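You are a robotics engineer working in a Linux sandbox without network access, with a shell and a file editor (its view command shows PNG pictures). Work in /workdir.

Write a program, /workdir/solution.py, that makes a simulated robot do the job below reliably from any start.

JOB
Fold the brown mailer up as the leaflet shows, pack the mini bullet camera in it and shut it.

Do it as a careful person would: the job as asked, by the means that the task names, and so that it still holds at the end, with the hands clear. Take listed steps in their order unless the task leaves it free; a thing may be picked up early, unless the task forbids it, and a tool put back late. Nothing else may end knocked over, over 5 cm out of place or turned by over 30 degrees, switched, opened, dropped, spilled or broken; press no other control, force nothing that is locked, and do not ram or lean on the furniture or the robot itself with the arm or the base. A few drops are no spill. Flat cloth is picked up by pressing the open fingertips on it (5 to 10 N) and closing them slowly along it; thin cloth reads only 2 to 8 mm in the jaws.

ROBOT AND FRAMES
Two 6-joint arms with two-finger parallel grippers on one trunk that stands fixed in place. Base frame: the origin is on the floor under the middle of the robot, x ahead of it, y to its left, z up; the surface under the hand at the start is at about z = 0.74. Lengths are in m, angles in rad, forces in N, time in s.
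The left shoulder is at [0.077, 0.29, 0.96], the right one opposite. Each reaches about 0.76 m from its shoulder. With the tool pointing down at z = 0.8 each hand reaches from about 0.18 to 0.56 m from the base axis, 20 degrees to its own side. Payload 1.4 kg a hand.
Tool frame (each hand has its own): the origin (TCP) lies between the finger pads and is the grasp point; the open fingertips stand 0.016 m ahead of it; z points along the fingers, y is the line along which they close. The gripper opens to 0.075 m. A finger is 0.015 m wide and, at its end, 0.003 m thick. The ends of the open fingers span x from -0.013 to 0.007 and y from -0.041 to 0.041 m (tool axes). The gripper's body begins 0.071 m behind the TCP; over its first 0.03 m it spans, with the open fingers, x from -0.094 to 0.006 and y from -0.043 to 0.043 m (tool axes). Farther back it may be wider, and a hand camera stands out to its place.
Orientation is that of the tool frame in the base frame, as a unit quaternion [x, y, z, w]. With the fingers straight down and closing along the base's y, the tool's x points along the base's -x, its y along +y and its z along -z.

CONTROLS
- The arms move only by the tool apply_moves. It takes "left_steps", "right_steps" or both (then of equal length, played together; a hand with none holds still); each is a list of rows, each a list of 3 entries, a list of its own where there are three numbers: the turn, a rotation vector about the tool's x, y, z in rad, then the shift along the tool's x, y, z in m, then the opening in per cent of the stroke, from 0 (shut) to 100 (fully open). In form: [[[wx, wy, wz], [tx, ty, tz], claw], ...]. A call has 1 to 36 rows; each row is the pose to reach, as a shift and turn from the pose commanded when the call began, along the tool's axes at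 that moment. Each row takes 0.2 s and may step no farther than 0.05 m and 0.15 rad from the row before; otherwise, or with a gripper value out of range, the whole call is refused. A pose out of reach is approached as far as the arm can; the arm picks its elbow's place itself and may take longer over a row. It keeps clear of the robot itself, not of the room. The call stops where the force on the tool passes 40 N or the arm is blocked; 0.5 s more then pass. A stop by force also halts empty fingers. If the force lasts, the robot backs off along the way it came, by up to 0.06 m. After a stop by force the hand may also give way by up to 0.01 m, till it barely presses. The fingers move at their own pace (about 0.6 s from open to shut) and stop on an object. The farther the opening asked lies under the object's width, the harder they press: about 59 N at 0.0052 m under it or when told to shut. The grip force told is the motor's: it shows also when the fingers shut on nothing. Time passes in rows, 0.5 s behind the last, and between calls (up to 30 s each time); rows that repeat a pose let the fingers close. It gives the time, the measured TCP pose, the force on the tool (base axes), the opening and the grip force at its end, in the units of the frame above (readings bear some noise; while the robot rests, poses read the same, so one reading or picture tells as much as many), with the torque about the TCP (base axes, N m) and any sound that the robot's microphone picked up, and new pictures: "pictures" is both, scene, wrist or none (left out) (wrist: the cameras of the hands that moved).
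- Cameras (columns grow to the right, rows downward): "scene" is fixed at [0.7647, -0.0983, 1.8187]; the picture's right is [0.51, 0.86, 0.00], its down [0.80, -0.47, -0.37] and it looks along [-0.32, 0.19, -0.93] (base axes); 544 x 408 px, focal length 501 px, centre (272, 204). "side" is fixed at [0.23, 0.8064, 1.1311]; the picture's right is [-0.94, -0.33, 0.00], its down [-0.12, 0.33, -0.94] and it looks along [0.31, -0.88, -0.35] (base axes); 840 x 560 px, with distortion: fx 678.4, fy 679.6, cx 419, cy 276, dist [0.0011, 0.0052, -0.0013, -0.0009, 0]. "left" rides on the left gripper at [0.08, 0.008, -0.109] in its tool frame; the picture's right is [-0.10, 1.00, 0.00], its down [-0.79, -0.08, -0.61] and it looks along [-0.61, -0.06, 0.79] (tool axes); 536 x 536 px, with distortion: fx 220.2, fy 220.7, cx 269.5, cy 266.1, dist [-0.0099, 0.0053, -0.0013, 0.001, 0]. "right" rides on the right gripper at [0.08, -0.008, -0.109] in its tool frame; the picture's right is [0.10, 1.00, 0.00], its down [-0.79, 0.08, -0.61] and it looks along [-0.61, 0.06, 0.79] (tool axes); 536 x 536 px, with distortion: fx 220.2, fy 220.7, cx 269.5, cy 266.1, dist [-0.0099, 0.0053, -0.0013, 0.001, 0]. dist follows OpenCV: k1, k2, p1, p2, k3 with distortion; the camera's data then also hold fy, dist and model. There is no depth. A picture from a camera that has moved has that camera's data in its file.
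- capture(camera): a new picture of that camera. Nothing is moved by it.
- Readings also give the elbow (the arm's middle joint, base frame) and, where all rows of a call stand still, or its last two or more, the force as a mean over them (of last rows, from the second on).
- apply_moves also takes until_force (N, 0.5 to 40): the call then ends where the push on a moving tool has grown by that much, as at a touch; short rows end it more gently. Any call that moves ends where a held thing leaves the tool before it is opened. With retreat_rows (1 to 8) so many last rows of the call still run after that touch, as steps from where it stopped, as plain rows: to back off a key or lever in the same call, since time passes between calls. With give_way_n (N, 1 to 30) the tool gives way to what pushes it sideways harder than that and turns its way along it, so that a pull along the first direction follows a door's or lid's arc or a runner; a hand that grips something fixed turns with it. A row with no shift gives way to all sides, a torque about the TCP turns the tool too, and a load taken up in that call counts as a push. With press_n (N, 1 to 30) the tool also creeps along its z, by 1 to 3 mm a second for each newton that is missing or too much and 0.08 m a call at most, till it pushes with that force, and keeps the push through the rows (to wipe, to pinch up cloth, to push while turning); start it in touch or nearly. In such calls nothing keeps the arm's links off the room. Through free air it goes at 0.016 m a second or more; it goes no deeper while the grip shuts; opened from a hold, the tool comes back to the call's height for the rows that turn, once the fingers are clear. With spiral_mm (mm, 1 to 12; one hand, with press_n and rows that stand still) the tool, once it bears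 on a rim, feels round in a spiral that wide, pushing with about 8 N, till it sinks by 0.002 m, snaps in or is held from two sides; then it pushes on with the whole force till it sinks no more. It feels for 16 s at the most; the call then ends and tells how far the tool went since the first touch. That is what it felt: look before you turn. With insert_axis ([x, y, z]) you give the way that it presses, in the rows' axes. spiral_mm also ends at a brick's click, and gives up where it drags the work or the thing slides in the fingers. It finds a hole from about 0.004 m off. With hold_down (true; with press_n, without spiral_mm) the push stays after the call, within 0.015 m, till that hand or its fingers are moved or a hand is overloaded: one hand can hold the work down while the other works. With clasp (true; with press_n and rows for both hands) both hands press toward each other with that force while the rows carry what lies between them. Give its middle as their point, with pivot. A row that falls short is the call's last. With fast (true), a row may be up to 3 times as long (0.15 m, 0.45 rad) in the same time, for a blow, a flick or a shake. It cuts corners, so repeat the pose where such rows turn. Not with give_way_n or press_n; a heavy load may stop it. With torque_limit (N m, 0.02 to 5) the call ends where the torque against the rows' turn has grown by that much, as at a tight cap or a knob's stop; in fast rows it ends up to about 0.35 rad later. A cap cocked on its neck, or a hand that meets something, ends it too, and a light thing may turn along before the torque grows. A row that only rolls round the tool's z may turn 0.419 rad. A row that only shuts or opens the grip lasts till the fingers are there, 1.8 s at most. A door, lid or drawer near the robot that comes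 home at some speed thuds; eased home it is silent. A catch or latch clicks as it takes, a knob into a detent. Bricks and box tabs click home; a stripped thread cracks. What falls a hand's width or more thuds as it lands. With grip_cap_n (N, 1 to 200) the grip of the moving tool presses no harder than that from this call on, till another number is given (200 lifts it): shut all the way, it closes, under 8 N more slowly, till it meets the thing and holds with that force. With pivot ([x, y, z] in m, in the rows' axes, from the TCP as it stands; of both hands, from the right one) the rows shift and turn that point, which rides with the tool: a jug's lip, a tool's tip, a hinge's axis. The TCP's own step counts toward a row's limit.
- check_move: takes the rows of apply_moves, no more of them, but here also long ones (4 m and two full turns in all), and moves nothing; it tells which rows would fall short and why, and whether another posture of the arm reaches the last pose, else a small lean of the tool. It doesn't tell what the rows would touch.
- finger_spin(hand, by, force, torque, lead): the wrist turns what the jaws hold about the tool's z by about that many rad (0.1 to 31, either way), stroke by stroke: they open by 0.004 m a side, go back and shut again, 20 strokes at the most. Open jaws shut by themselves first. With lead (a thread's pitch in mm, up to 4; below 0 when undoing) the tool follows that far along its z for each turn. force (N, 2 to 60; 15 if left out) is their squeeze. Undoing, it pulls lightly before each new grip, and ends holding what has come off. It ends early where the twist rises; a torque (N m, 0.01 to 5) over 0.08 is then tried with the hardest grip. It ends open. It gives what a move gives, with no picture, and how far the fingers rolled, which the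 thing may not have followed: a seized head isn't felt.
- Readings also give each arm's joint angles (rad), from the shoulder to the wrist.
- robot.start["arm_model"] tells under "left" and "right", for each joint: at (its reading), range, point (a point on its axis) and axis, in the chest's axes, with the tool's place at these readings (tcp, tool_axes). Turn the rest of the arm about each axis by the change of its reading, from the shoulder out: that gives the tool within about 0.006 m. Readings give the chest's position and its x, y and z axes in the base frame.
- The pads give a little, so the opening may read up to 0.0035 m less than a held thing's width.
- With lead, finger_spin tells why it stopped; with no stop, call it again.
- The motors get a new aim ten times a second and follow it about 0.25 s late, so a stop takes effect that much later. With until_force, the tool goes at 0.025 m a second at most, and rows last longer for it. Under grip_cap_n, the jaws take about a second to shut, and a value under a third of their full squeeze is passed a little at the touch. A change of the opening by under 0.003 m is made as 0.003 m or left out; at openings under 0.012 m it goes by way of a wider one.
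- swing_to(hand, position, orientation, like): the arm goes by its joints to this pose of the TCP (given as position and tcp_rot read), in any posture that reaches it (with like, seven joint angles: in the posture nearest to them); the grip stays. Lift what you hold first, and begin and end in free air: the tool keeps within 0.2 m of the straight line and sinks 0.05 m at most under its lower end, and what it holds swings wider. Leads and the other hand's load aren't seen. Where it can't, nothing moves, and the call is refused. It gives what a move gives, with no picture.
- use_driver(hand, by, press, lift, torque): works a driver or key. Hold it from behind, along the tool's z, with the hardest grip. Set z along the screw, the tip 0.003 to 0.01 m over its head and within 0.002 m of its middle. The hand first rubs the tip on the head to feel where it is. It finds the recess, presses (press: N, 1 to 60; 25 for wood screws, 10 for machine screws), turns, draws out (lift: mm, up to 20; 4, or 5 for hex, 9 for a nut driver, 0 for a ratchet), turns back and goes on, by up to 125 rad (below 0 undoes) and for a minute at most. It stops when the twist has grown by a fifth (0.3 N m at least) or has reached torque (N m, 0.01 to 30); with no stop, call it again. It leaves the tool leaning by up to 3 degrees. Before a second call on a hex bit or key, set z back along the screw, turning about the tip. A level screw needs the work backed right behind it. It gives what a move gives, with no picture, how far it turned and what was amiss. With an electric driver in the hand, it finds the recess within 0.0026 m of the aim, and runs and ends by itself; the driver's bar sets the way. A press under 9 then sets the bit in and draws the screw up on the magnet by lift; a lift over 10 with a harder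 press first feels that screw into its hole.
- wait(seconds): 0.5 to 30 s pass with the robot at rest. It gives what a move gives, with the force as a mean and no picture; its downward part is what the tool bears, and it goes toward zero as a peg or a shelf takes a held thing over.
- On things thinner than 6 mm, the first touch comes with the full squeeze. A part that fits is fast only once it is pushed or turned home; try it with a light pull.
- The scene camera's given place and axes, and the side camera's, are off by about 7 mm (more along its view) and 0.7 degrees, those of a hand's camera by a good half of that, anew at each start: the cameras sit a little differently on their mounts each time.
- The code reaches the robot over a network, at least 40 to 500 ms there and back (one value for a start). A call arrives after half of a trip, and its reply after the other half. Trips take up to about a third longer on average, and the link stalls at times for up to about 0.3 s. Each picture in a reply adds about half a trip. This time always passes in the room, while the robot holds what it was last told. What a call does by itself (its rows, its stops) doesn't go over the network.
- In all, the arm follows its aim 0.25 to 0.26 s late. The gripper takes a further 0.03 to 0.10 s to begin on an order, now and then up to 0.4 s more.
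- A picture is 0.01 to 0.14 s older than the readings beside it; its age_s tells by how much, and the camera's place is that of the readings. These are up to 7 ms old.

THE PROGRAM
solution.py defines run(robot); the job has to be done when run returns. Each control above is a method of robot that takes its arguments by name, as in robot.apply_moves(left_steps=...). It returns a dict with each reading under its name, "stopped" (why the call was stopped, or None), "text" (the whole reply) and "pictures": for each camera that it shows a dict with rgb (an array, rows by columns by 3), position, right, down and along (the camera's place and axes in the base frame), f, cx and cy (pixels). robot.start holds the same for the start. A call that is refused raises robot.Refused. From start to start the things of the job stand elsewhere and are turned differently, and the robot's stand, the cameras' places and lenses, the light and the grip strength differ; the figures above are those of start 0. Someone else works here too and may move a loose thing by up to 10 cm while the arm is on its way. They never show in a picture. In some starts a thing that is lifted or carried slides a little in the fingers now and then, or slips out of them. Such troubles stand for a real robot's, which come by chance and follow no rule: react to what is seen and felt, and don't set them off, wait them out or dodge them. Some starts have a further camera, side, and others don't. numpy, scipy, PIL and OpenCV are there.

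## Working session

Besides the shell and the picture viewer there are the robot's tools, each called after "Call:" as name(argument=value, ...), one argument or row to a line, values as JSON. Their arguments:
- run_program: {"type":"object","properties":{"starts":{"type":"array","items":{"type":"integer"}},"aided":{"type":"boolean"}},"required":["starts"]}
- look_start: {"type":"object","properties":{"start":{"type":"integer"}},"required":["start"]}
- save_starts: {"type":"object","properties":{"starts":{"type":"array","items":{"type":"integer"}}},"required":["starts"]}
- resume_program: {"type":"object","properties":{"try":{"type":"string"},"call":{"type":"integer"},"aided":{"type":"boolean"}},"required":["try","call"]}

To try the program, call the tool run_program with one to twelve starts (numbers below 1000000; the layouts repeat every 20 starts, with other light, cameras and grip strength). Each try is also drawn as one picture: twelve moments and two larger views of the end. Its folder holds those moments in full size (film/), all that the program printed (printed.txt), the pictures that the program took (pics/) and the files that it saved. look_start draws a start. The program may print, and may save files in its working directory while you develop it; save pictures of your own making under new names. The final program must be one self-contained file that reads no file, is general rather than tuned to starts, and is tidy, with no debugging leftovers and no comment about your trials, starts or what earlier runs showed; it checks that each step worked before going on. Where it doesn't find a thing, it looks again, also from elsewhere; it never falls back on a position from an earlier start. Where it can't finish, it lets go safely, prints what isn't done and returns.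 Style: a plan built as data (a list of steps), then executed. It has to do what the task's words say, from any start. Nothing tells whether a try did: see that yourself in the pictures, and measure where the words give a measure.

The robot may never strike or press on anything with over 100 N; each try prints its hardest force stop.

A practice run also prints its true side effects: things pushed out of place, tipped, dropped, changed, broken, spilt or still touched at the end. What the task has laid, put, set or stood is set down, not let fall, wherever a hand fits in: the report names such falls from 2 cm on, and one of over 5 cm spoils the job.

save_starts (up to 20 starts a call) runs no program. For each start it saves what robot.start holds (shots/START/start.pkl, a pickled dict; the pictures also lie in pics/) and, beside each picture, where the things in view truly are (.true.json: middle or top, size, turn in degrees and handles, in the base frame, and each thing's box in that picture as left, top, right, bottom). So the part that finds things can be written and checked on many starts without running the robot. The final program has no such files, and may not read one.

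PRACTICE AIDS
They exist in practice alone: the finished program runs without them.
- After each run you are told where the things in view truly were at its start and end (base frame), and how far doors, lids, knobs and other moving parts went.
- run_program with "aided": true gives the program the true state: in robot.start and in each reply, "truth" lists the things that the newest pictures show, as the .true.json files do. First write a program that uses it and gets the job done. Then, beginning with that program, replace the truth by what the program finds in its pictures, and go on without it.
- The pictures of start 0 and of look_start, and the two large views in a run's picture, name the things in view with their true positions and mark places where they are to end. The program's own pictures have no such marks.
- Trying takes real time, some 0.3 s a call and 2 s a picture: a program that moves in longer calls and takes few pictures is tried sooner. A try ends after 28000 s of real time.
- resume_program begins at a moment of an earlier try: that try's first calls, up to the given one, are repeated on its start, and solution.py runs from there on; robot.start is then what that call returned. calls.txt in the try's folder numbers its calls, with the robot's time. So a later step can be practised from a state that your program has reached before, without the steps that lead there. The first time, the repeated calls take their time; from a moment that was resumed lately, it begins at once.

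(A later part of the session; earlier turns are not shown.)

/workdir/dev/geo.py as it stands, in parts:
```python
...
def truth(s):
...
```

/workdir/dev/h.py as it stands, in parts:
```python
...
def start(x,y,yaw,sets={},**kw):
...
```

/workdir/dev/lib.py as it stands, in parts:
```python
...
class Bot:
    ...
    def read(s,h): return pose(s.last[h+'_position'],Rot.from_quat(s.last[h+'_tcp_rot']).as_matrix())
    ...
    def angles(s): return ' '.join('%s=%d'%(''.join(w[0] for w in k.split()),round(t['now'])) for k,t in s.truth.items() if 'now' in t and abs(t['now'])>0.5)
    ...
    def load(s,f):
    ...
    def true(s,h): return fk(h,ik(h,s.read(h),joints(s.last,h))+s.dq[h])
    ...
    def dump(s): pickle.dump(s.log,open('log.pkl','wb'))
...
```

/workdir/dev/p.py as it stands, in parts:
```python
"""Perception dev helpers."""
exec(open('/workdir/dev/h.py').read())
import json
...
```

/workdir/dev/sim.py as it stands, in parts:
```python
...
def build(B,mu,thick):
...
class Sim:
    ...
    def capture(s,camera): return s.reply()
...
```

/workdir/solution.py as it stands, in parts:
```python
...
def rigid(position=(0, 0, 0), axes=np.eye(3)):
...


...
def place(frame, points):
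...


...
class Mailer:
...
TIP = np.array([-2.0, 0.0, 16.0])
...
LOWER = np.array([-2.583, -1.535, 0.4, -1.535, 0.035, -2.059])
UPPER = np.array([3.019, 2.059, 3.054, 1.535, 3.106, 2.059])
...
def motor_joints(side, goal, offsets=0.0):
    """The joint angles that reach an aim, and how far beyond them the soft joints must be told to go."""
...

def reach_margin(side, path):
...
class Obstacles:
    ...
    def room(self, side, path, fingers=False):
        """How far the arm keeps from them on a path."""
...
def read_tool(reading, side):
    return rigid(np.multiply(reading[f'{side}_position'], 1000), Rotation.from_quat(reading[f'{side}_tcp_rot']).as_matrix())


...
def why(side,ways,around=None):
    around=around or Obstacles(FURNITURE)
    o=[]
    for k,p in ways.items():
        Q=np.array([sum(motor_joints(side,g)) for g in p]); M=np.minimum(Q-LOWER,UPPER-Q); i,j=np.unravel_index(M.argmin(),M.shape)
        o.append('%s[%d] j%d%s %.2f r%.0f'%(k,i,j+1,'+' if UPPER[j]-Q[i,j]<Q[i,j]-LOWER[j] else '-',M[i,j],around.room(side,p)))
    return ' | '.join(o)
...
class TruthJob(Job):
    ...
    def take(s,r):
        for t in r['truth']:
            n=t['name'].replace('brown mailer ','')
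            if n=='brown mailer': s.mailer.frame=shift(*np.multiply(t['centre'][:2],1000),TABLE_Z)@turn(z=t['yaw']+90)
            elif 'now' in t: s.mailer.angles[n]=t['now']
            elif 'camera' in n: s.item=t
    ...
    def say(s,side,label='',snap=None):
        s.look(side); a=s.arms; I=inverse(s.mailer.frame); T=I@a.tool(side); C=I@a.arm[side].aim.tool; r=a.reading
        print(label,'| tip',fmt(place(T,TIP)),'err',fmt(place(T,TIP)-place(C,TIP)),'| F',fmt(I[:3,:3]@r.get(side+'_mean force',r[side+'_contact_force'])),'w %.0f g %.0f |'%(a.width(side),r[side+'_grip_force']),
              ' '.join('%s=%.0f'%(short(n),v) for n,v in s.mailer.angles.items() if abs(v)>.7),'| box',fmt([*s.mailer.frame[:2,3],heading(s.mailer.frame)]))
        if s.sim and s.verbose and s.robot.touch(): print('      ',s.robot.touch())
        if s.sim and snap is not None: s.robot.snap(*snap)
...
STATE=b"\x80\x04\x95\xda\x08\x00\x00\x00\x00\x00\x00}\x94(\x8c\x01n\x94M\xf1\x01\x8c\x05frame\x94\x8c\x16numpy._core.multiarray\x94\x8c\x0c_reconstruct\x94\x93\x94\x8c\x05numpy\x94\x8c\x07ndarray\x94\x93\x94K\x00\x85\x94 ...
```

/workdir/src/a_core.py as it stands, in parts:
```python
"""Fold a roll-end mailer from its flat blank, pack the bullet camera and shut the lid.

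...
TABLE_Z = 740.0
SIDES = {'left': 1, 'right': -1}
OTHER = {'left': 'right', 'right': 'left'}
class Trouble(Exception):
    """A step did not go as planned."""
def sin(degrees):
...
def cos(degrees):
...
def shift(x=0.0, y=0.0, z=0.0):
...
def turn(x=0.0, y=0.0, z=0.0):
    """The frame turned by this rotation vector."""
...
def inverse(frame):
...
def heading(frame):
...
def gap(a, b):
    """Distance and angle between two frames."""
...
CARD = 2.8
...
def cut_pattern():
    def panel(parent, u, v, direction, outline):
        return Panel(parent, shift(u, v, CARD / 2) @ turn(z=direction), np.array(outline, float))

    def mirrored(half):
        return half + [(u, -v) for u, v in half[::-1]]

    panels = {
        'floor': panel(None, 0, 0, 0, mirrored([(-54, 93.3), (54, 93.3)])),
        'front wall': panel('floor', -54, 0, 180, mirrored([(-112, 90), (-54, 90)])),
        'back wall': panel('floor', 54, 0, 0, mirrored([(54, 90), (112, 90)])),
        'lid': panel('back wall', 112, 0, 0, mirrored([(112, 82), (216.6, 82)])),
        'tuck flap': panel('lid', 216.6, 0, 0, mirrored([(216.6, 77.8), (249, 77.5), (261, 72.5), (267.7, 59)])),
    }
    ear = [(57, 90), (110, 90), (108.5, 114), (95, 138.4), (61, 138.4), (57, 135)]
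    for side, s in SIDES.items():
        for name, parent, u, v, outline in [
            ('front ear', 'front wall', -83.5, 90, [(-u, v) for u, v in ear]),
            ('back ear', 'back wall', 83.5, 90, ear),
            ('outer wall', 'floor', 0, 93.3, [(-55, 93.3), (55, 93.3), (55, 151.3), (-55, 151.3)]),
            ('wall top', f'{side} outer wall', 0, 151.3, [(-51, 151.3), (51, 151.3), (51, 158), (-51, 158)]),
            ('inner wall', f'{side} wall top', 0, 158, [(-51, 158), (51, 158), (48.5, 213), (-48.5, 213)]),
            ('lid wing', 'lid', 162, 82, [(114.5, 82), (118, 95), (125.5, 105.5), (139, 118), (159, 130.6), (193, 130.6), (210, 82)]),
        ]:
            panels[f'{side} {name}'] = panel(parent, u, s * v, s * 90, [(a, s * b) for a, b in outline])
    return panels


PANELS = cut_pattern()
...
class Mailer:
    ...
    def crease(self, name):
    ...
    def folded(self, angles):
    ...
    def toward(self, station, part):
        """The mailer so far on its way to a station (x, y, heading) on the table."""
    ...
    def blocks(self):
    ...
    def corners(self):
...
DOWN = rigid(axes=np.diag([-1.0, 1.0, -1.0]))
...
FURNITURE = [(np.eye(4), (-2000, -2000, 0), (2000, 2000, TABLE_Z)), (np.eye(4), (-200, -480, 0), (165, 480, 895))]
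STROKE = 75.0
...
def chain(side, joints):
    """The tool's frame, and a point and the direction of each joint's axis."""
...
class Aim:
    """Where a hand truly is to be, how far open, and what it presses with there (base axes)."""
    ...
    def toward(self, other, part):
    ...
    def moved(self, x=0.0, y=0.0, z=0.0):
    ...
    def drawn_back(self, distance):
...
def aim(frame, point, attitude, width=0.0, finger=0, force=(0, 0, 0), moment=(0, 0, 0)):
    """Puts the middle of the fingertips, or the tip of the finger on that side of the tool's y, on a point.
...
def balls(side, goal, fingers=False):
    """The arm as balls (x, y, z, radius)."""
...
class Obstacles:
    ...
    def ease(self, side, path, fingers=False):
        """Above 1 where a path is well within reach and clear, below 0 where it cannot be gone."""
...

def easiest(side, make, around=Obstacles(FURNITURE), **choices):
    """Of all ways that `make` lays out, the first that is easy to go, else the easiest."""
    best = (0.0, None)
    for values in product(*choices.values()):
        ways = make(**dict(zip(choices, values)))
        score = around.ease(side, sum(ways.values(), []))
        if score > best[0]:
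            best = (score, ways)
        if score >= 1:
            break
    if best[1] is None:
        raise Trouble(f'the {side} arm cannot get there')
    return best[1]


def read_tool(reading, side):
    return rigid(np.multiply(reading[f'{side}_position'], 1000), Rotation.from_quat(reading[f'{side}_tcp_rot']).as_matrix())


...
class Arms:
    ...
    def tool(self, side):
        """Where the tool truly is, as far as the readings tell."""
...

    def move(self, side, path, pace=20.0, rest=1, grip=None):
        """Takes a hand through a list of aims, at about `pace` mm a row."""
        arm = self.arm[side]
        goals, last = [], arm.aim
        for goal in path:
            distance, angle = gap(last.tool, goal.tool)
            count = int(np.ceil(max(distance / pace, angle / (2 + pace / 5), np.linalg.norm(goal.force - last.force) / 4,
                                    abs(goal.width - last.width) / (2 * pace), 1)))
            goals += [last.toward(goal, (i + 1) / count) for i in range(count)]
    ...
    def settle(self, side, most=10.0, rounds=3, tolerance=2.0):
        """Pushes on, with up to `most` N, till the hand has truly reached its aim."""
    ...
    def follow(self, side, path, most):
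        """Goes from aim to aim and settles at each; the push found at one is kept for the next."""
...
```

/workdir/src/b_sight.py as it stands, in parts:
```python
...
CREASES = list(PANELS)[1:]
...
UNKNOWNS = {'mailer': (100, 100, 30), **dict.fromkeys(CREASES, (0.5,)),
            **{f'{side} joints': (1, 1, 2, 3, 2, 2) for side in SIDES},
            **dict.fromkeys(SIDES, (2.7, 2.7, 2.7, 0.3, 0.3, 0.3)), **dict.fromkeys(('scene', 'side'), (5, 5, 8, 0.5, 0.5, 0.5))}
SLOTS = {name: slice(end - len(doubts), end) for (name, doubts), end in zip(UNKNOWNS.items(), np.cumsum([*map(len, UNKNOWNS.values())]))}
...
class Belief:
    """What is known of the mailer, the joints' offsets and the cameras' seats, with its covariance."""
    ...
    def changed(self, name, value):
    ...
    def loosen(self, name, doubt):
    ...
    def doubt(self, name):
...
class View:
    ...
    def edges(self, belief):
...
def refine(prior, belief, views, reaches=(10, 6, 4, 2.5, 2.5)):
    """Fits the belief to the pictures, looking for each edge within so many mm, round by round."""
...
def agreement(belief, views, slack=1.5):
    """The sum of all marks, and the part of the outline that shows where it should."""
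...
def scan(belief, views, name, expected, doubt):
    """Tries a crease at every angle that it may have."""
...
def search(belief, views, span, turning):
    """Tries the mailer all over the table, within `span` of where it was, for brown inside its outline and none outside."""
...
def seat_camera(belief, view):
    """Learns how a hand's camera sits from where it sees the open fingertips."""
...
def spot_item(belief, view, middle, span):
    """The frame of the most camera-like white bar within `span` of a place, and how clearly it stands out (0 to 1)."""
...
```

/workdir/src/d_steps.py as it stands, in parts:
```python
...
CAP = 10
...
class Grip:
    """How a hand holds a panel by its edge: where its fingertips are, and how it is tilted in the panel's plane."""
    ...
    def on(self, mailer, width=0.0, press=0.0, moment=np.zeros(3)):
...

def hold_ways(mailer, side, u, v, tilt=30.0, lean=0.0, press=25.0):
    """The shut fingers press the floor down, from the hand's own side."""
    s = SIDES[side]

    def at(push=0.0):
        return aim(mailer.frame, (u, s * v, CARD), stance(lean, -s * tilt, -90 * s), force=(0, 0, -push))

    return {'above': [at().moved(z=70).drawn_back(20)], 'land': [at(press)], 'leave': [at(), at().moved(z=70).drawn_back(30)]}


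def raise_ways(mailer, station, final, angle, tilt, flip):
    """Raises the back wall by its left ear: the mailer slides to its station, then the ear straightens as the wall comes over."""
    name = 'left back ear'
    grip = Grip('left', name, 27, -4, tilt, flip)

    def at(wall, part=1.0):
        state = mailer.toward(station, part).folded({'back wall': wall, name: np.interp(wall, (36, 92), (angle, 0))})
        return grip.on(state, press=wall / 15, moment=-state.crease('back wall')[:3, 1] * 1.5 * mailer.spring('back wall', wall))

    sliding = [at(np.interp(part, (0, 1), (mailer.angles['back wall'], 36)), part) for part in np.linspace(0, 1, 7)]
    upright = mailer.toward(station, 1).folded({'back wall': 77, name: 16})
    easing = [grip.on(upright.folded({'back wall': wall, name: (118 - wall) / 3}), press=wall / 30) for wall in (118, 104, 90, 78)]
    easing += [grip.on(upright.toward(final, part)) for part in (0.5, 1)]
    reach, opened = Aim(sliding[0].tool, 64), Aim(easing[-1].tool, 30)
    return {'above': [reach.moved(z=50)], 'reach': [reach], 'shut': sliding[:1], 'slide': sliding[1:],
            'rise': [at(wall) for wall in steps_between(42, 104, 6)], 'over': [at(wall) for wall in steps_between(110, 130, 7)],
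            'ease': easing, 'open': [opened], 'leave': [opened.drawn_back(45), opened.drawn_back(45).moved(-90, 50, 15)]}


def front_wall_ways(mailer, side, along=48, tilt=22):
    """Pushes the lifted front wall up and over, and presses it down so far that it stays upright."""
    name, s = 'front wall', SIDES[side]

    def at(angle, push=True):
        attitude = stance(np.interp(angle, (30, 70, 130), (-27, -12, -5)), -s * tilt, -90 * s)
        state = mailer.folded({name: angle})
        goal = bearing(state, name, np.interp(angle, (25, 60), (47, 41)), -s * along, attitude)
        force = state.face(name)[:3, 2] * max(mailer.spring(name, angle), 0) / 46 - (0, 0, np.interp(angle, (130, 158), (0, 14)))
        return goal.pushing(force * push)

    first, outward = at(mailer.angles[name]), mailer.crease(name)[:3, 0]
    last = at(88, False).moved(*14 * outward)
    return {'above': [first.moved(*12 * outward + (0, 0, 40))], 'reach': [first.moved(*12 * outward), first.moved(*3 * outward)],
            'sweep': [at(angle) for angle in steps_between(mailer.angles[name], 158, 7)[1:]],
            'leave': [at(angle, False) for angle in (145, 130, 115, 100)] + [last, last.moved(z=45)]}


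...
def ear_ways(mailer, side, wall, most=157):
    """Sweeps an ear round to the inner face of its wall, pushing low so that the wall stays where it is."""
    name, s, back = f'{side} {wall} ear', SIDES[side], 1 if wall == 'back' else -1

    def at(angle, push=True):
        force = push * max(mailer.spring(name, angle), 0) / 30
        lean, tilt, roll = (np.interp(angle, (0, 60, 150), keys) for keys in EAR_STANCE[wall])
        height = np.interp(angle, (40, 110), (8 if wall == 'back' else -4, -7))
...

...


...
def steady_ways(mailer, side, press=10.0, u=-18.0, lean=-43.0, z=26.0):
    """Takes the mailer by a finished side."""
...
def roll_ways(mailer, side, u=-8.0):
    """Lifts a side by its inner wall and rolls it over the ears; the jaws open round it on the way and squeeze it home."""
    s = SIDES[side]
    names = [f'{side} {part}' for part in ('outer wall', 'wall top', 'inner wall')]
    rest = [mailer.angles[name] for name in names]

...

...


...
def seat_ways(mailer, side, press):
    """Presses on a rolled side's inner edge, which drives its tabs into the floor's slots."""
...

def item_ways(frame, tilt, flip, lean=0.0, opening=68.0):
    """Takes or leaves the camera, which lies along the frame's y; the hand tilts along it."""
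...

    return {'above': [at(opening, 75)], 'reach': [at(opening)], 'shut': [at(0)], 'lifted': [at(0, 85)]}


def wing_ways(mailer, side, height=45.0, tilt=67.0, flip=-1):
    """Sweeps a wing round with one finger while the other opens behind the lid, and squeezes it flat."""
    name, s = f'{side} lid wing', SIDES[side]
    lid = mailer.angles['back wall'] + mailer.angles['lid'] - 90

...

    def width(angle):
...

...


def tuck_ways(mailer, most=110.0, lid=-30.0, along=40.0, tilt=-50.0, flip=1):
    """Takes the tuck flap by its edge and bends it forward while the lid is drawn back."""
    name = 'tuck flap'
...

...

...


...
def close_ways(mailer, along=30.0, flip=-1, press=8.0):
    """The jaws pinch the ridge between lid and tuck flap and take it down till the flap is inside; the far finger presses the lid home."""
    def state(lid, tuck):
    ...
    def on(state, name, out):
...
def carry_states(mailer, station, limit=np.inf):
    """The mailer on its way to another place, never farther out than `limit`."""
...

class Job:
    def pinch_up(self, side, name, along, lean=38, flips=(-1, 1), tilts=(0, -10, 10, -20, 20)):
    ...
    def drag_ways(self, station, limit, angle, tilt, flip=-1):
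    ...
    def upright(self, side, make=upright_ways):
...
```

```bash
cd /workdir && python3 - <<'EOF'
s=open('src/d_steps.py').read()
s=s[:s.index('class Job:')]
s+='''def drag_ways(mailer, station, angle, tilt, flip):
    """Takes the lifted left back ear and draws the blank to a station by it, which bends the ear upright."""
    name = 'left back ear'
    grip = Grip('left', name, (4 + 20 * cos(angle)) / sin(angle), 6, tilt, flip)
    taken = mailer.folded({name: max(angle, mailer.angles[name])})
    reach, outward = grip.on(taken, 40), taken.crease(name)[:3, 0] * 35
    states = carry_states(taken, station, mailer.corners()[:, 0].max() + 5)
    bends = np.linspace(taken.angles[name], 98, len(states))
    opened = grip.on(states[-1].folded({name: 65}), 50)
    return {'above': [reach.moved(*outward + (0, 0, 45))], 'reach': [reach.moved(*outward), reach], 'shut': [grip.on(taken, press=1)],
            'carry': [grip.on(state.folded({name: bend}), press=3) for state, bend in zip(states, bends)],
            'leave': [opened, opened.drawn_back(70)]}
'''
s=s.replace("def hold_ways(mailer, side, u, v,","def floor_ways(mailer, side, u=15.0, v=45.0,")
s=s.replace('def item_ways(frame, tilt, flip, lean=0.0, opening=68.0):','def item_ways(frame, tilt, flip, lean, opening=70.0, lift=25.0):').replace("'above': [at(opening, 75)], 'reach': [at(opening)], 'shut': [at(0)], 'lifted': [at(0, 85)]","'above': [at(opening, 85)], 'reach': [at(opening)], 'shut': [at(0)], 'lifted': [at(0, lift)]")
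open('src/d_steps.py','w').write(s)
s=open('src/b_sight.py').read()
s=s.replace("(2.7, 2.7, 2.7, 0.3, 0.3, 0.3)","(2.5, 2.5, 5.5, 0.3, 0.3, 0.3)").replace("(5, 5, 8, 0.5, 0.5, 0.5)","(5, 5, 11, 0.5, 0.5, 0.5)")
s+='''

def fit(prior, start, views, bent, reaches):
    """Refines a belief; creases that were bent, or whose edges do not show, are tried at other angles too."""
    belief = refine(prior, start, views, reaches)
    seen = [view.marks(belief) for view in views]
    panels, marks = np.concatenate([edges.panel for edges, _ in seen]), np.concatenate([marks for _, marks in seen])
    odd = [name for number, name in enumerate(PANELS) if number and marks[panels == number].sum() < -2]
    prior = Belief(prior.values, prior.covariance)
    for name in CREASES:
        if name in odd and name not in bent:
            prior.loosen(name, 8)
        if name in odd or name in bent:
            belief = scan(belief, views, name, prior[name][0], prior.doubt(name)[0])
    return refine(prior, belief, views, (5, 3.5, 2.5, 2.5))


class Eyes:
    """Keeps the belief up to date."""

    def __init__(self, robot):
        self.robot = robot
        self.belief = Belief().changed('mailer', (340, 150, 0))
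        self.fixed = [name for name in ('scene', 'side') if name in robot.start['pictures']]
        self.views = {}

    def take(self, names):
        self.views = {name: View(name, self.robot.capture(camera=name)) for name in names}
        return list(self.views.values())

    def find_blank(self, name, span, turning):
        """The first sight of the flat blank in a camera, which also tells how that camera is off."""
        views = self.take([name])
        prior = seat_camera(self.belief, views[0]) if name in SIDES else self.belief
        belief = refine(prior, search(prior, views, span, turning), views, (20, 12, 7, 4, 2.5, 2.5))
        if agreement(belief, views)[1] < 0.7:
            raise Trouble(f'the {name} camera does not show the blank')
        self.belief = belief

    def expect(self, name, value, doubt):
        self.belief = self.belief.changed(name, value)
        self.belief.loosen(name, doubt)

    def look(self, names, slid, bent):
        """Looks at the mailer, which may have slid by about so many mm, and whose creases in `bent` should now have these angles."""
        views = self.take(names)
        self.belief.loosen('mailer', (slid, slid, slid / 2))
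        for name in CREASES:
            self.expect(name, bent.get(name, self.belief[name]), 15 if name in bent else 1.5)
        for side in SIDES:
            self.belief.loosen(f'{side} joints', (0.15, 0.15, 0.2, 0.4, 0.4, 0.4))
        prior = self.belief
        belief = fit(prior, prior, views, bent, (6 + slid, 4 + slid / 2, 4))
        if agreement(belief, views)[1] < 0.82:
            prior.loosen('mailer', (100, 100, 30))
            others = [fit(prior, search(prior, views, span, turning), views, bent, (12, 7, 4)) for span, turning in ((40, 15), (130, 35))]
            belief = max([belief] + others, key=lambda other: agreement(other, views)[0])
        if agreement(belief, views)[1] < 0.6:
            raise Trouble('the mailer is not seen clearly')
        self.belief = belief

    def item(self, middle, span):
        """The bullet camera in the latest pictures, or None."""
        found = [spot_item(self.belief, view, middle, span) for view in self.views.values() if view.name != 'side']
        frame, merit = max(found, key=lambda pair: pair[1])
        return frame if merit > 0.5 else None
'''
open('src/b_sight.py','w').write(s)
EOF
cat > src/e_job.py <<'EOF'
# ---------------------------------------------------------------- the job

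RAISING, RAISED, FOLDING, SHUTTING = np.array([(350, 80, 42), (355, 30, 0), (425, 15, -4), (418, 5, 2)], float)     # x, y, heading
ASIDE = shift(420, -420, TABLE_Z)
SIDE_CREASES = ('outer wall', 'wall top', 'inner wall')


def hovering(x, y, z):
    return Aim(shift(x, y, z) @ DOWN, STROKE)


class Job:
    def __init__(self, robot):
        self.arms, self.eyes = Arms(robot), Eyes(robot)
        self.item = None            # the bullet camera's frame, where it was last seen
        self.holding = None         # the hand that holds the mailer, and the function that lays out its ways
        self.held = {}              # those ways
        self.resting = set()
        self.clicks = dict.fromkeys(SIDES, 0)

    @property
    def mailer(self):
        return self.eyes.belief.mailer

    def angle(self, name):
        return self.eyes.belief[name][0]

    def around(self, side, load=0.0):
        other = OTHER[side]
        return Obstacles(FURNITURE + self.mailer.blocks(), balls(other, self.arms.arm[other].aim, True), load)

    # ---- looking and getting there

    def look(self, bent={}, slid=4.0, hands=SIDES):
        self.eyes.look([*self.eyes.fixed, *hands], slid, bent)

    def travel(self, side, goal, load=0.0):
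        self.resting.discard(side)
        self.arms.correct(side, np.radians(self.eyes.belief[f'{side} joints']))
        self.arms.travel(side, goal, self.around(side, load))

    def rest(self, side):
        if side not in self.resting and not (self.holding and self.holding[0] == side):
            self.travel(side, hovering(360, 310 * SIDES[side], 920))
            self.resting.add(side)

    def approach(self, side, make, see=None, **choices):
        """Goes above a place of work, looks from there, and lays out the hand's ways from what it sees."""
        self.rest(OTHER[side])
        for _ in range(4):
            choice = easiest(side, partial(make, self.mailer), **choices)
            above = make(self.mailer, **choice)['above'][0]
            self.travel(side, above)
            (see or partial(self.look, slid=1.5, hands=[side]))()
            self.arms.correct(side, np.radians(self.eyes.belief[f'{side} joints']))
            ways = make(self.mailer, **choice)
            if gap(self.arms.tool(side), ways['above'][0].tool)[0] < 20:
                self.arms.move(side, ways['above'], rest=0)
                return ways
        raise Trouble('things keep moving')

    def grasp(self, side, ways, force=200):
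        self.arms.move(side, ways['reach'], pace=12)
        self.arms.move(side, ways['shut'], pace=100, rest=3, grip=force)

    def hold(self, holding):
        if holding == self.holding:
            return
        self.let_go()
        if holding:
            side, make = holding
            ways = self.approach(side, lambda mailer: make(mailer, side))
            self.holding, self.held = holding, ways
            if 'land' in ways:
                self.arms.press(side, *ways['land'])
            else:
                self.grasp(side, ways)
                self.arms.move(side, ways['rise'])
            self.look({'back wall': 90} if make is upright_ways else {}, hands=[OTHER[side]])

    def let_go(self):
        if self.holding:
            side, self.holding = self.holding[0], None
            self.arms.move(side, self.held.get('open', []) + self.held['leave'], pace=25)

    def back_off(self):
        """Frees both hands, the one that holds the mailer last."""
        for side in sorted(SIDES, key=lambda side: bool(self.holding) and side == self.holding[0]):
            if self.holding and side == self.holding[0]:
                self.let_go()
            elif side not in self.resting:
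                free = Aim(self.arms.tool(side), min(self.arms.width(side) + 20, STROKE))
                self.arms.move(side, [free, free.drawn_back(50)], pace=10)
            self.rest(side)

    # ---- the bullet camera

    def survey(self):
        for side in ('right', 'left'):
            self.arms.travel(side, hovering(340, 340 * SIDES[side], 950), Obstacles(FURNITURE))
        self.eyes.find_blank('scene', 240, 60)
        x, y, _ = self.eyes.belief['mailer']
        x, y = np.clip(x + 10, 320, 390), np.clip(y + 70, 180, 310)
        for side, across in (('left', y), ('right', y - 310)):
            self.travel(side, hovering(x, across, 950))
            self.eyes.find_blank(side, 60, 10)
        if 'side' in self.eyes.fixed:
            try:
                self.eyes.find_blank('side', 40, 5)
            except Trouble:
                self.eyes.fixed.remove('side')
        self.find_item()

    def find_item(self):
        for y in (None, -200, -400, -30):
            if y:
                self.rest('left')
                self.travel('right', hovering(390, y, 950))
            self.eyes.take(['scene', 'right'])
            self.item = self.eyes.item((440, -200), 330)
            if self.item is not None:
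                return
        raise Trouble('the bullet camera is not seen')

    def see_item(self):
        self.eyes.take(['right'])
        frame = self.eyes.item(self.item[:2, 3], 120)
        if frame is None:
            return self.find_item()
        self.item = frame @ turn(z=180 * round((heading(self.item) - heading(frame)) / 180))

    def take_item(self, lift, **choices):
        chosen = {}

        def make(_, half, **attitude):
            chosen.update(attitude)
            return item_ways(self.item @ turn(z=half), lift=lift, **attitude)

        ways = self.approach('right', make, self.see_item, half=(0, 180), **choices)
        self.grasp('right', ways, 30)
        self.arms.move('right', ways['lifted'])
        return chosen

    def put_item(self, ways):
        """Carries the camera to a place and sets it down; tells whether it was still in the hand."""
        self.arms.move('right', ways['lifted'], pace=30)
        kept = self.arms.width('right') > 30
        if kept:
            self.arms.move('right', [ways['shut'][0].moved(z=-1)], pace=10)
            self.arms.move('right', ways['reach'], rest=3)
        self.arms.move('right', ways['above'])

    def set_aside(self):
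        attitude = self.take_item(22, tilt=(0, 15, 30, -15, -30), flip=(1, -1), lean=(0, -10, 10))
        here = self.arms.arm['right'].aim

        def make(half):
            ways = item_ways(ASIDE @ turn(z=half), lift=22, **attitude)
            return {**ways, 'lifted': [here.toward(ways['lifted'][0], part) for part in np.linspace(0.1, 1, 10)]}

        self.put_item(make(**easiest('right', make, half=(0, 180, 25, -25, 155, -155))))
        self.item = ASIDE
        self.see_item()

    def pack(self):
        attitude = self.take_item(90, tilt=(25,), flip=(1,), lean=(-10,))
        inside = self.mailer.frame @ shift(2, 0, CARD) @ turn(z=-8)
        self.travel('right', item_ways(inside, lift=90, **attitude)['lifted'][0], load=45)
        self.look(hands=['right'])
        self.arms.correct('right', np.radians(self.eyes.belief['right joints']))
        self.item = self.mailer.frame @ shift(2, 0, CARD) @ turn(z=-8)
        self.put_item(item_ways(self.item, opening=56, lift=90, **attitude))
        self.see_item()
        self.look()

    def is_aside(self):
        return self.item[1, 3] < -350 or self.is_packed()

    def is_packed(self):
        inside = inverse(self.mailer.frame) @ self.item
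        return abs(inside[0, 3]) < 20 and abs(inside[1, 3]) < 28

    # ---- the folds

    def pinch_up(self, name, along, lean, flips):
        side, arms = 'left', self.arms
        ways = self.approach(side, partial(pinch_ways, name=name, along=along, lean=lean, dip=4), tilt=(0, -10, 10, -20, 20), flip=flips)
        higher = arms.press(side, *ways['land'])
        ways = {key: [replace(goal, tool=shift(z=higher) @ goal.tool) for goal in way] for key, way in ways.items()}
        arms.move(side, ways['shut'], pace=100, rest=3, grip=CAP)
        if arms.width(side) > 30:
            arms.move(side, ways['roll'])
            arms.move(side, ways['unroll'], pace=30)
        arms.move(side, ways['leave'], pace=30)
        self.look({name: 14}, slid=8)

    def drag(self):
        ways = self.approach('left', partial(drag_ways, station=RAISING), angle=(45, 55), tilt=(0, -10, 10, -20, 20, -30, 30), flip=(-1, 1))
        self.grasp('left', ways)
        self.arms.move('left', ways['carry'])
        self.arms.move('left', ways['leave'])
        self.eyes.expect('mailer', RAISING, 10)
        self.look({'left back ear': 52}, slid=12)

    def raise_back(self):
        arms = self.arms
        ways = self.approach('left', partial(raise_ways, station=RAISED, final=FOLDING, angle=70, tilt=42, flip=-1))
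        self.grasp('left', ways)
        arms.move('left', ways['slide'])
        self.eyes.expect('mailer', RAISED, 8)
        self.look({'back wall': 30, 'left back ear': 70}, slid=10, hands=['right'])
        self.resting.add('left')
        floor = self.approach('right', partial(floor_ways, side='right', u=-28, v=-10, tilt=25, lean=-10, press=20))
        self.resting.discard('left')
        arms.press('right', *floor['land'])
        arms.move('left', ways['rise'])
        arms.move('right', [floor['leave'][0], floor['leave'][0].moved(-30, -40, 70), floor['leave'][0].moved(-50, -150, 120)])
        arms.move('left', ways['over'])
        arms.settle('left', 16, 2)
        arms.move('left', ways['ease'])
        arms.move('left', ways['open'], rest=3)
        arms.move('left', ways['leave'])
        self.eyes.expect('mailer', FOLDING, 10)
        self.look({'back wall': 66, 'left back ear': 18}, slid=12)

    def sweep(self, side, make, bent, most=12.0):
        ways = self.approach(side, partial(make, side=side))
        self.arms.move(side, ways['reach'], pace=12)
        self.arms.move(side, ways['sweep'], pace=12 if 'squeeze' in ways else 20)
        if most:
            self.arms.settle(side, most)
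        if 'squeeze' in ways:
            self.arms.move(side, ways['squeeze'], pace=12, rest=2, grip=200)
        self.arms.move(side, ways['leave'], pace=25)
        self.look(bent)

    def roll(self, side):
        arms, other, clicks = self.arms, OTHER[side], self.arms.clicks
        ways = self.approach(side, partial(roll_ways, side=side))
        arms.move(other, self.held['tip'], pace=10)
        arms.move(side, ways['reach'], pace=15)
        arms.move(other, self.held['level'], pace=10)
        arms.move(side, ways['sweep'][:7], pace=10)
        arms.move(other, self.held['ease'], pace=10)
        arms.move(side, ways['sweep'][7:] + ways['squeeze'], pace=10, grip=200)
        arms.move(side, [arms.arm[side].aim.opened(0)], rest=3)
        arms.move(side, ways['open'], rest=2)
        arms.move(side, ways['leave'])
        self.clicks[side] += arms.clicks - clicks
        self.look({'back wall': 87, **{f'{side} {name}': 90 for name in SIDE_CREASES}})

    def seat(self, side):
        arms, clicks = self.arms, self.arms.clicks
        ways = self.approach(side, partial(seat_ways, side=side, press=8))
        higher = arms.press(side, *ways['land'])
        for press in (18, 27, 36):
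            if self.clicks[side] + arms.clicks - clicks < 2:
                goal = seat_ways(self.mailer, side, press)['land'][0]
                arms.move(side, [replace(goal, tool=shift(z=higher) @ goal.tool)], rest=2)
        arms.move(side, ways['leave'])
        self.clicks[side] += arms.clicks - clicks
        self.look({f'{side} {name}': 90 for name in SIDE_CREASES[1:]})

    def carry(self, station):
        side = self.holding[0]
        self.rest(OTHER[side])
        self.arms.move(side, [steady_ways(state, side, 4)['rise'][0] for state in carry_states(self.mailer, station)])
        self.arms.settle(side, 6)
        self.eyes.expect('mailer', station, 5)
        self.look(slid=6)
        self.arms.correct(side, np.radians(self.eyes.belief[f'{side} joints']))
        self.held = steady_ways(self.mailer, side)
        self.arms.move(side, self.held['rise'])

    def bend_tuck(self):
        ways = self.approach('left', tuck_ways)
        self.grasp('left', ways)
        for part in ('bend', 'ease', 'open', 'leave'):
            self.arms.move('left', ways[part], rest=2)
        self.look({'tuck flap': 53, 'lid': -2})

    def shut(self):
        arms = self.arms
        ways = self.approach('left', close_ways)
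        arms.move('left', ways['reach'], pace=12)
        arms.move('left', ways['sweep'][:4], pace=10)
        self.look({'lid': 35, 'tuck flap': 80}, hands=['right'])
        self.resting.add('left')
        self.hold(('right', rim_ways))
        self.resting.discard('left')
        arms.correct('left', np.radians(self.eyes.belief['left joints']))
        ways = close_ways(self.mailer)
        arms.follow('left', ways['sweep'][4:], 7)
        for part in ('lower', 'press', 'leave'):
            arms.move('left', ways[part], pace=10)
        self.let_go()
        for side in SIDES:
            self.rest(side)
        self.look({'lid': 90, 'tuck flap': 88})

    def is_at(self, station, within=20.0):
        return np.all(np.abs(self.eyes.belief['mailer'] - station) < (within, within, within / 2))


# ---------------------------------------------------------------- the plan

@dataclass
class Step:
    goal: str
    act: callable
    done: callable
    holding: tuple = None   # the hand that holds the mailer meanwhile, and how
    back: int = 0           # how many steps to go back when it fails
    tries: int = 3


def bent(name, least, most=180):
    return lambda job: least < job.angle(name) < most


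def ear_step(side, wall):
    name = f'{side} {wall} ear'
    make = partial(ear_ways, wall=wall, most={'front': 148, 'back': 160}[wall])
    return Step(f'fold the {name} in', lambda job: job.sweep(side, make, {name: 82}), bent(name, 70), (OTHER[side], floor_ways))


def nudge_step(side, angle, least, most):
    return Step(f'set the front wall between {least} and {most} degrees',
                lambda job: job.sweep(side, partial(nudge_ways, angle=angle), {'front wall': (least + most) / 2}, 0),
                bent('front wall', least, most), (OTHER[side], floor_ways))


def side_steps(side, make):
    return [Step(f'roll the {side} side over its ears', lambda job: job.roll(side),
                 lambda job: sum(job.angle(f'{side} {name}') for name in SIDE_CREASES) > 250, (OTHER[side], make)),
            Step(f'click the {side} tabs into their slots', lambda job: job.seat(side), lambda job: job.clicks[side] >= 2, (OTHER[side], make))]


def wing_step(side):
    name = f'{side} lid wing'
    return Step(f'bend the {name}', lambda job: job.sweep(side, wing_ways, {name: 87, 'lid': job.angle('lid')}, 0), bent(name, 76), (OTHER[side], steady_ways))


PLAN = [
    Step('find the blank and the bullet camera', Job.survey, lambda job: job.item is not None),
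    Step('set the bullet camera aside', Job.set_aside, Job.is_aside),
    Step('lift the left back ear', lambda job: job.pinch_up('left back ear', 6, 38, (-1, 1)), bent('left back ear', 10), tries=6),
    Step('draw the blank within reach of both hands', Job.drag, lambda job: job.is_at(RAISING, 25) and job.angle('left back ear') > 35, back=1),
    Step('raise the back wall', Job.raise_back, bent('back wall', 48), back=2),
    Step('lift the front wall', lambda job: job.pinch_up('front wall', -40, 33, (1,)), bent('front wall', 10), tries=8),
    Step('raise the front wall', lambda job: job.sweep('left', front_wall_ways, {'front wall': 87}, 24), bent('front wall', 76), ('right', floor_ways), back=1),
    nudge_step('left', 64, 60, 80),
    ear_step('left', 'front'),
    ear_step('left', 'back'),
    ear_step('right', 'front'),
    ear_step('right', 'back'),
    nudge_step('right', 98, 82, 92),
    *side_steps('left', upright_ways),
    *side_steps('right', steady_ways),
    Step('pack the bullet camera', Job.pack, Job.is_packed),
    Step('set the mailer straight', lambda job: job.carry(SHUTTING), lambda job: job.is_at(SHUTTING, 10), ('right', steady_ways)),
    Step('bend the tuck flap', Job.bend_tuck, bent('tuck flap', 40), ('right', steady_ways)),
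    wing_step('left'),
    wing_step('right'),
    Step('shut the lid with its flaps inside', Job.shut, lambda job: job.angle('lid') > 85 and job.angle('tuck flap') > 78),
]


def execute(job, plan):
    """Does each step that is not done yet. Returns the steps that are left."""
    tried, number = [0] * len(plan), 0
    while number < len(plan):
        step = plan[number]
        if step.done(job):
            number += 1
            continue
        if tried[number] == step.tries:
            break
        tried[number] += 1
        try:
            job.hold(step.holding)
            step.act(job)
        except (Trouble, job.arms.robot.Refused) as trouble:
            print(f'{step.goal}: {trouble}')
            job.back_off()
            job.look(slid=10)
        if not step.done(job):
            number -= step.back
    return plan[number:]


def run(robot):
    job = Job(robot)
    left = execute(job, PLAN)
    job.back_off()
    for step in left:
        print('not done:', step.goal)
EOF
python3 - <<'EOF'
s=open('/workdir/src/a_core.py').read()
old=s[s.index('def easiest('):s.index('def read_tool')]
new='''def easiest(side, make, around=Obstacles(FURNITURE), **choices):
    """Of all choices for the ways that `make` lays out, the first that is easy to go, else the easiest."""
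    best = (-0.5, None)
    for values in product(*choices.values()):
        choice = dict(zip(choices, values))
        score = around.ease(side, sum(make(**choice).values(), []))
        if score > best[0]:
            best = (score, choice)
        if score >= 1:
            break
    if best[1] is None:
        raise Trouble(f'the {side} arm cannot get there')
    return best[1]


'''
s=s.replace(old,new)
s=s.replace('''    def move(self, side, path,''','''    def correct(self, side, offsets):
        """Takes over new joint offsets; the hand stays where it is."""
        arm = self.arm[side]
        arm.offsets, arm.aim = offsets, replace(arm.aim, tool=chain(side, arm.joints + offsets)[0])

    def move(self, side, path,''')
open('/workdir/src/a_core.py','w').write(s)
EOF
```

```text
(no output)
```

```bash
cd /workdir && cat > dev/devjob.py <<'EOF'
# ================================================================ development wrapper
import pickle,time,traceback
OPT=dict(oracle=False,first=0,last=99,peek=(),noside=False)
def short(n): return ''.join(w[0] for w in n.split())
def fmt(v,d=0): return ' '.join('%.*f'%(d,x) for x in np.ravel(v)).replace('-0 ','0 ')
def why(side,ways,around=None):
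    around=around or Obstacles(FURNITURE); o=[]
    for k,p in ways.items():
        Q=np.array([sum(motor_joints(side,g)) for g in p]); M=np.minimum(Q-LOWER,UPPER-Q); i,j=np.unravel_index(M.argmin(),M.shape)
        o.append('%s[%d] j%d%s %.2f r%.0f'%(k,i,j+1,'+' if UPPER[j]-Q[i,j]<Q[i,j]-LOWER[j] else '-',M[i,j],around.room(side,p)))
    return ' | '.join(o)
class Dev:
    out=None
    def __init__(s,r): s.r=r; s.n=0; s.log=[]; s.looks=[]; s.start=r.start; s.Refused=r.Refused; s.truth={}; s.item=None; s.step=-1; s.take(r.start); s.shots=0
    def say(s,*a): print(*a,file=s.out,flush=True)
    def take(s,o):
        for t in o.get('truth',[]):
            n=t['name'].replace('brown mailer ','')
            if n=='brown mailer': s.truth['mailer']=np.array([t['centre'][0]*1e3,t['centre'][1]*1e3,(t['yaw']+270)%360-180]); s.z=t['centre'][2]*1e3
            elif 'now' in t: s.truth[n]=np.array([t['now']]); s.fresh.add(n)
            elif 'camera' in n: s.item=t
    fresh=set(); z=741
    def __getattr__(s,k):
        f=getattr(s.r,k)
        def g(**a):
            s.n+=1; o=f(**a)
            if o.get('pictures') or k=='capture': s.take(o); s.shots+=1
            o2={x:y for x,y in o.items() if x!='pictures'}; o2['shot']=s.shots; o2['pictures']={n:{x:y for x,y in p.items() if x!='rgb'} for n,p in o.get('pictures',{}).items()}
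            s.last=o2; s.log.append(dict(n=s.n,k=k,a=a,o=o2,step=s.step))
            for l in o['text'].split('\n'):
                if any(w in l for w in('click','thud','crack','sound','HIT')): s.say('   heard #%d:'%s.n,l[:100])
            if o.get('stopped'): s.say('   stop #%d:'%s.n,o['stopped'][:100])
            return o
        return g
    def state(s): return ' '.join('%s=%.0f'%(short(n),s.truth[n][0]) for n in CREASES if n in s.truth and abs(s.truth[n][0]-s.shown.get(n,0))>1.5 and not s.shown.update({n:s.truth[n][0]}))+' @'+fmt(s.truth.get('mailer',[]))+(' z%.0f'%s.z if s.z>742.5 else '')
    shown={}
def plain(x):
    if isinstance(x,Aim): return ('Aim',vars(x))
    if isinstance(x,(Arm,Belief)): return (type(x).__name__,plain(vars(x)))
    if isinstance(x,dict): return {k:plain(v) for k,v in x.items()}
    if isinstance(x,list): return [plain(v) for v in x]
    if isinstance(x,tuple) and len(x)==2 and callable(x[1]): return ('hold',(x[0],x[1].__name__))
    return x
def unplain(x):
    if isinstance(x,tuple) and x and isinstance(x[0],str):
        if x[0]=='Aim': return Aim(**x[1])
        if x[0]=='hold': return (x[1][0],globals()[x[1][1]])
        if x[0] in('Arm','Belief'): c=globals()[x[0]]; o=c.__new__(c); vars(o).update(unplain(x[1])); return o
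    if isinstance(x,dict): return {k:unplain(v) for k,v in x.items()}
    if isinstance(x,list): return [unplain(v) for v in x]
    return x
def instrument(job,D):
    E,A=job.eyes,job.arms; look,take,move,item=E.look,E.take,A.move,E.item
    def take2(names):
        D.fresh=set(); D.taken={}
        for n in names:
            v=take([n]); D.taken[n]=(v[0] if v else None,D.last)
        E.views={n:v for n,(v,_) in D.taken.items() if v}; return list(E.views.values())
    def look2(names,slid,bent,*a):
        before=plain(E.belief); t=time.process_time(); ok=True
        try: look(names,slid,bent,*a)
        except Trouble:
            ok=False
            if not OPT['oracle']: raise
        finally:
            b=E.belief; T=D.truth; err={n:b[n][0]-T[n][0] for n in CREASES if n in T and n in D.fresh}; bad={n:e for n,e in err.items() if abs(e)>3}
            D.looks.append(dict(step=D.step,n=D.n,before=before,after=plain(b),slid=slid,bent=bent,truth=dict(T),fresh=set(D.fresh),item=D.item,readings={n:r for n,(v,r) in D.taken.items()}))
            D.say('  L%d #%d %s q%.2f %.0fs |'%(len(D.looks)-1,D.n,''.join(n[0] for n in names),agreement(b,list(E.views.values()))[1] if E.views else 1,time.process_time()-t),D.state() if T else ' '.join('%s=%.0f'%(short(n),b[n][0]) for n in CREASES if abs(b[n][0])>3)+' @'+fmt(b['mailer']),
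                  ('| d '+fmt(b['mailer']-T['mailer'])+' '+' '.join('%s%+.0f'%(short(n),e) for n,e in bad.items())) if T else '','' if ok else 'UNCLEAR')
            if OPT['oracle']:
                for n,e in bad.items():
                    if abs(e)>5: E.belief=E.belief.changed(n,T[n]); E.belief.loosen(n,2)
                if np.abs(b['mailer']-T['mailer']).max()>22: E.belief=E.belief.changed('mailer',T['mailer']); D.say('   POSE FIXED')
    def item2(*a):
        F=item(*a); t=D.item
        D.looks.append(dict(step=D.step,n=D.n,after=plain(E.belief),item=t,args=a,readings={n:r for n,(v,r) in D.taken.items()}))
        D.say('  I%d item'%(len(D.looks)-1),None if F is None else fmt([*F[:2,3],heading(F)]),'true',t and fmt([*np.multiply(t['centre'],1e3),t['yaw']])); return F
    def move2(side,path,*a,**k):
        move(side,path,*a,**k)
        if D.step in OPT['peek'] and side not in job.resting:
            for c in E.fixed: D.capture(camera=c)
            I=inverse(job.mailer.frame); T=I@A.tool(side); C=I@A.arm[side].aim.tool; r=A.reading
            D.say('    #%d %s'%(D.n,side[0]),'tip',fmt(place(T,TIP)),'err',fmt(place(T,TIP)-place(C,TIP)),'F',fmt(I[:3,:3]@r.get(side+'_mean force',r[side+'_contact_force'])),'w%.0f g%.0f |'%(A.width(side),r[side+'_grip_force']),D.state())
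    E.take,E.look,E.item,A.move=take2,look2,item2,move2
    hold=job.hold; depth=[0]
    def wrap(i,step):
        def done(j):
            if D.step!=i and D.out:
                pickle.dump(plain(dict(n=D.n,step=i,truth=D.truth,belief=E.belief,fixed=E.fixed,arm=A.arm,job={k:v for k,v in vars(j).items() if k not in('arms','eyes') and not callable(v)})),open('state_%d.pkl'%i,'wb'))
            if D.step!=i: D.say('S%d #%d %s'%(i,D.n,step.goal))
            D.step=i; return step.done(j)
        def act(j):
            try: step.act(j)
            except Exception as e: D.say('   TROUBLE #%d'%D.n,repr(e)[:200]); raise
        return replace(step,done=done,act=act)
    return [wrap(i,s) for i,s in enumerate(PLAN)]
def run(robot):
    D=Dev(robot); D.out=open('dev.txt','w'); job=Job(D); first=OPT['first']
    if OPT['noside']: job.eyes.fixed=['scene']
    if STATE:
        st=unplain(pickle.loads(STATE)); D.n=st['n']; D.truth=st['truth']; job.eyes.belief=st['belief']; job.eyes.fixed=st['fixed']; job.arms.arm=st['arm']; vars(job).update(st['job']); first=st['step']
    plan=instrument(job,D); plan=[s if i>=first else replace(s,done=lambda j,s=s:D.step<0 or s.done(j)) for i,s in enumerate(plan)][:OPT['last']+1]
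    try:
        left=execute(job,plan); D.say('END',[s.goal for s in left][:1]); print('left',[s.goal for s in left][:1]); job.back_off()
    except Exception: D.say(traceback.format_exc()[-900:]); print('exception at step',D.step)
    finally: pickle.dump(dict(calls=D.log,looks=D.looks),open('log.pkl','wb'))
EOF
cat > dev/build.py <<'EOF'
"""build.py ["key=value, ..."] [state.pkl]: makes a dev solution.py;  build.py final: the tidy one"""
import sys,glob,py_compile,pickle
src='\n\n'.join(open(f).read() for f in sorted(glob.glob('/workdir/src/*.py')))
if sys.argv[1:]!=['final']:
    st=open(sys.argv[2],'rb').read() if len(sys.argv)>2 else None
    if st: print('resume at call',pickle.loads(st)['n'])
    src+='\n\n'+open('/workdir/dev/devjob.py').read()+'\nOPT.update(dict(%s))\nSTATE=%r\n'%(sys.argv[1] if len(sys.argv)>1 else '',st)
open('/workdir/solution.py','w').write(src)
py_compile.compile('/workdir/solution.py',doraise=True)
EOF
cat > dev/h.py <<'EOF'
"""Harness: loads src/*.py and the dev wrapper into one namespace."""
import os; os.environ['OMP_NUM_THREADS']=os.environ['OPENBLAS_NUM_THREADS']='1'
import sys,copy,pickle,glob,time,json,numpy as np
for _f in sorted(glob.glob('/workdir/src/*.py'))+['/workdir/dev/devjob.py']: exec(compile(open(_f).read(),_f,'exec'),globals())
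LAY=[(401,100,10),(338,140,-38),(272,145,-11),(380,175,27),(336,168,12),(297,50,-5),(384,150,22),(422,157,32),(282,57,-18),(405,43,27),(301,111,16),(365,201,10),(325,133,-12),(249,291,-17),(415,76,-34),(379,108,-35),(341,141,-12),(399,140,35),(321,131,30),(349,166,5)]
def mailer_at(x,y,yaw,ang={}): return Mailer(shift(x,y,TABLE_Z)@turn(z=yaw)).folded(ang)
def flat(w): return [g for v in w.values() for g in v]
def rank(side,make,around,n=3,**ch):
    R=[]
    for v in product(*ch.values()):
        p=flat(make(**dict(zip(ch,v)))); m,r=reach_margin(side,p),around.room(side,p); R.append((round(float(min(m/.15,r/15)),1),round(float(m),2),round(r),v))
    return sorted(R,key=lambda r:-r[0])[:n]
BOX={'front wall':88,'back wall':90,**{f'{h} {n}':90 for h in SIDES for n in('front ear','back ear','outer wall','wall top','inner wall')}}
def obst(m,other=None): return Obstacles(FURNITURE+m.blocks(),*([balls(*other,True)] if other else []))
def nearest(side,path,m,other=None,skip=()):
    R=[]
    for i,g in enumerate(path):
        B=balls(side,g)
        for n,(F,lo,hi) in zip(['table','stand']+list(PANELS),FURNITURE+m.blocks()):
            if n in skip: continue
            p=place(inverse(F),B[:,:3]); d=np.linalg.norm(p-np.clip(p,lo,hi),axis=1)-B[:,3]; R.append((round(d.min()),i,int(d.argmin()),n))
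        if other:
            C=balls(*other,True); d=np.linalg.norm(B[:,None,:3]-C[:,:3],axis=2)-B[:,3:]-C[:,3]-10; R.append((round(d.min()),i,tuple(map(int,np.unravel_index(d.argmin(),d.shape))),'arm'))
    return sorted(R,key=lambda r:r[0])[0]
EOF
cat > dev/dry.py <<'EOF'
"""dry.py [layouts]: runs the plan on a robot that just goes where it is told; reports reach and room."""
exec(open('/workdir/dev/h.py').read())
class Dry:
    class Refused(Exception): pass
    def __init__(s,st):
        s.T={h:read_tool(st,h) for h in SIDES}; s.w={h:75. for h in SIDES}; s.start=s.reply(); s.start['pictures']={'scene':0}; s.rows=0; s.click=''
    def reply(s,text=''):
        r={'stopped':None,'text':text,'pictures':{}}
        for h in SIDES: r.update({h+'_position':s.T[h][:3,3]/1e3,h+'_tcp_rot':Rotation.from_matrix(s.T[h][:3,:3]).as_quat(),h+'_width':max(s.w[h],40)/1e3,h+'_grip_force':0,h+'_contact_force':np.zeros(3)})
        return r
    def apply_moves(s,grip_cap_n=None,**k):
        for key,rows in k.items():
            h=key.split('_')[0]; w,t,c=rows[-1]; s.T[h]=s.T[h]@rigid(np.multiply(t,1e3),turn(*np.degrees(w))[:3,:3]); s.w[h]=c*.75; s.rows+=len(rows)
        return s.reply()
    def swing_to(s,**k): return s.reply()
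def dry(n):
    st=pickle.load(open(f'/workdir/shots/{n}/start.pkl','rb')); it=[t for t in json.load(open(f'/workdir/shots/{n}/pics/000_scene.true.json'))['things'] if 'camera' in t['name']][0]
    R=Dry(st); job=Job(R); E,A=job.eyes,job.arms; notes={}; cur=[0]; looks=[0]
    E.take=lambda names:[]
    def fb(*a): E.belief=E.belief.changed('mailer',LAY[n])
    def look(names,slid,bent,*a):
        looks[0]+=len(names)
        for k,v in bent.items(): E.belief=E.belief.changed(k,v)
    E.find_blank,E.look=fb,look; E.item=lambda *a:job.item if job.item is not None else shift(*np.multiply(it['centre'][:2],1e3),TABLE_Z)@turn(z=it['yaw'])
    A.tool=lambda side:A.arm[side].aim.tool
    mv=A.move
    def move(side,path,*a,**k):
        m=reach_margin(side,path); o=OTHER[side]; r=Obstacles(FURNITURE,balls(o,A.arm[o].aim,True)).room(side,path); e=notes.setdefault(cur[0],[9,99]); e[0]=min(e[0],m); e[1]=min(e[1],r); mv(side,path,*a,**k)
    A.move=move
    def wrap(i,s):
        def act(j):
            if 'click' in s.goal: j.clicks[s.goal.split()[2]]=2
            s.act(j)
        def done(j): cur[0]=i; return s.done(j)
        return replace(s,act=act,done=done)
    t=time.time()
    try: left=execute(job,[wrap(i,s) for i,s in enumerate(PLAN)])
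    except Trouble as e: left=PLAN[cur[0]:]; print('  ',e)
    return '%d %s rows %d pics %d %.0fs | '%(n,[s.goal for s in left][:1],R.rows,looks[0],time.time()-t)+' '.join('S%d:%.2f/%.0f'%(i,*e) for i,e in notes.items() if e[0]<.08 or e[1]<8)
import multiprocessing as mp
with mp.Pool(2) as p:
    for l in p.imap(dry,[int(a) for a in sys.argv[1:]] or range(20)): print(l,flush=True)
EOF
python3 dev/dry.py 0 2>&1 | tail -20
```

```text
0 [] rows 1791 pics 137 3s | S6:0.41/7 S15:0.41/5 S16:0.95/-9 S17:0.41/-10
```

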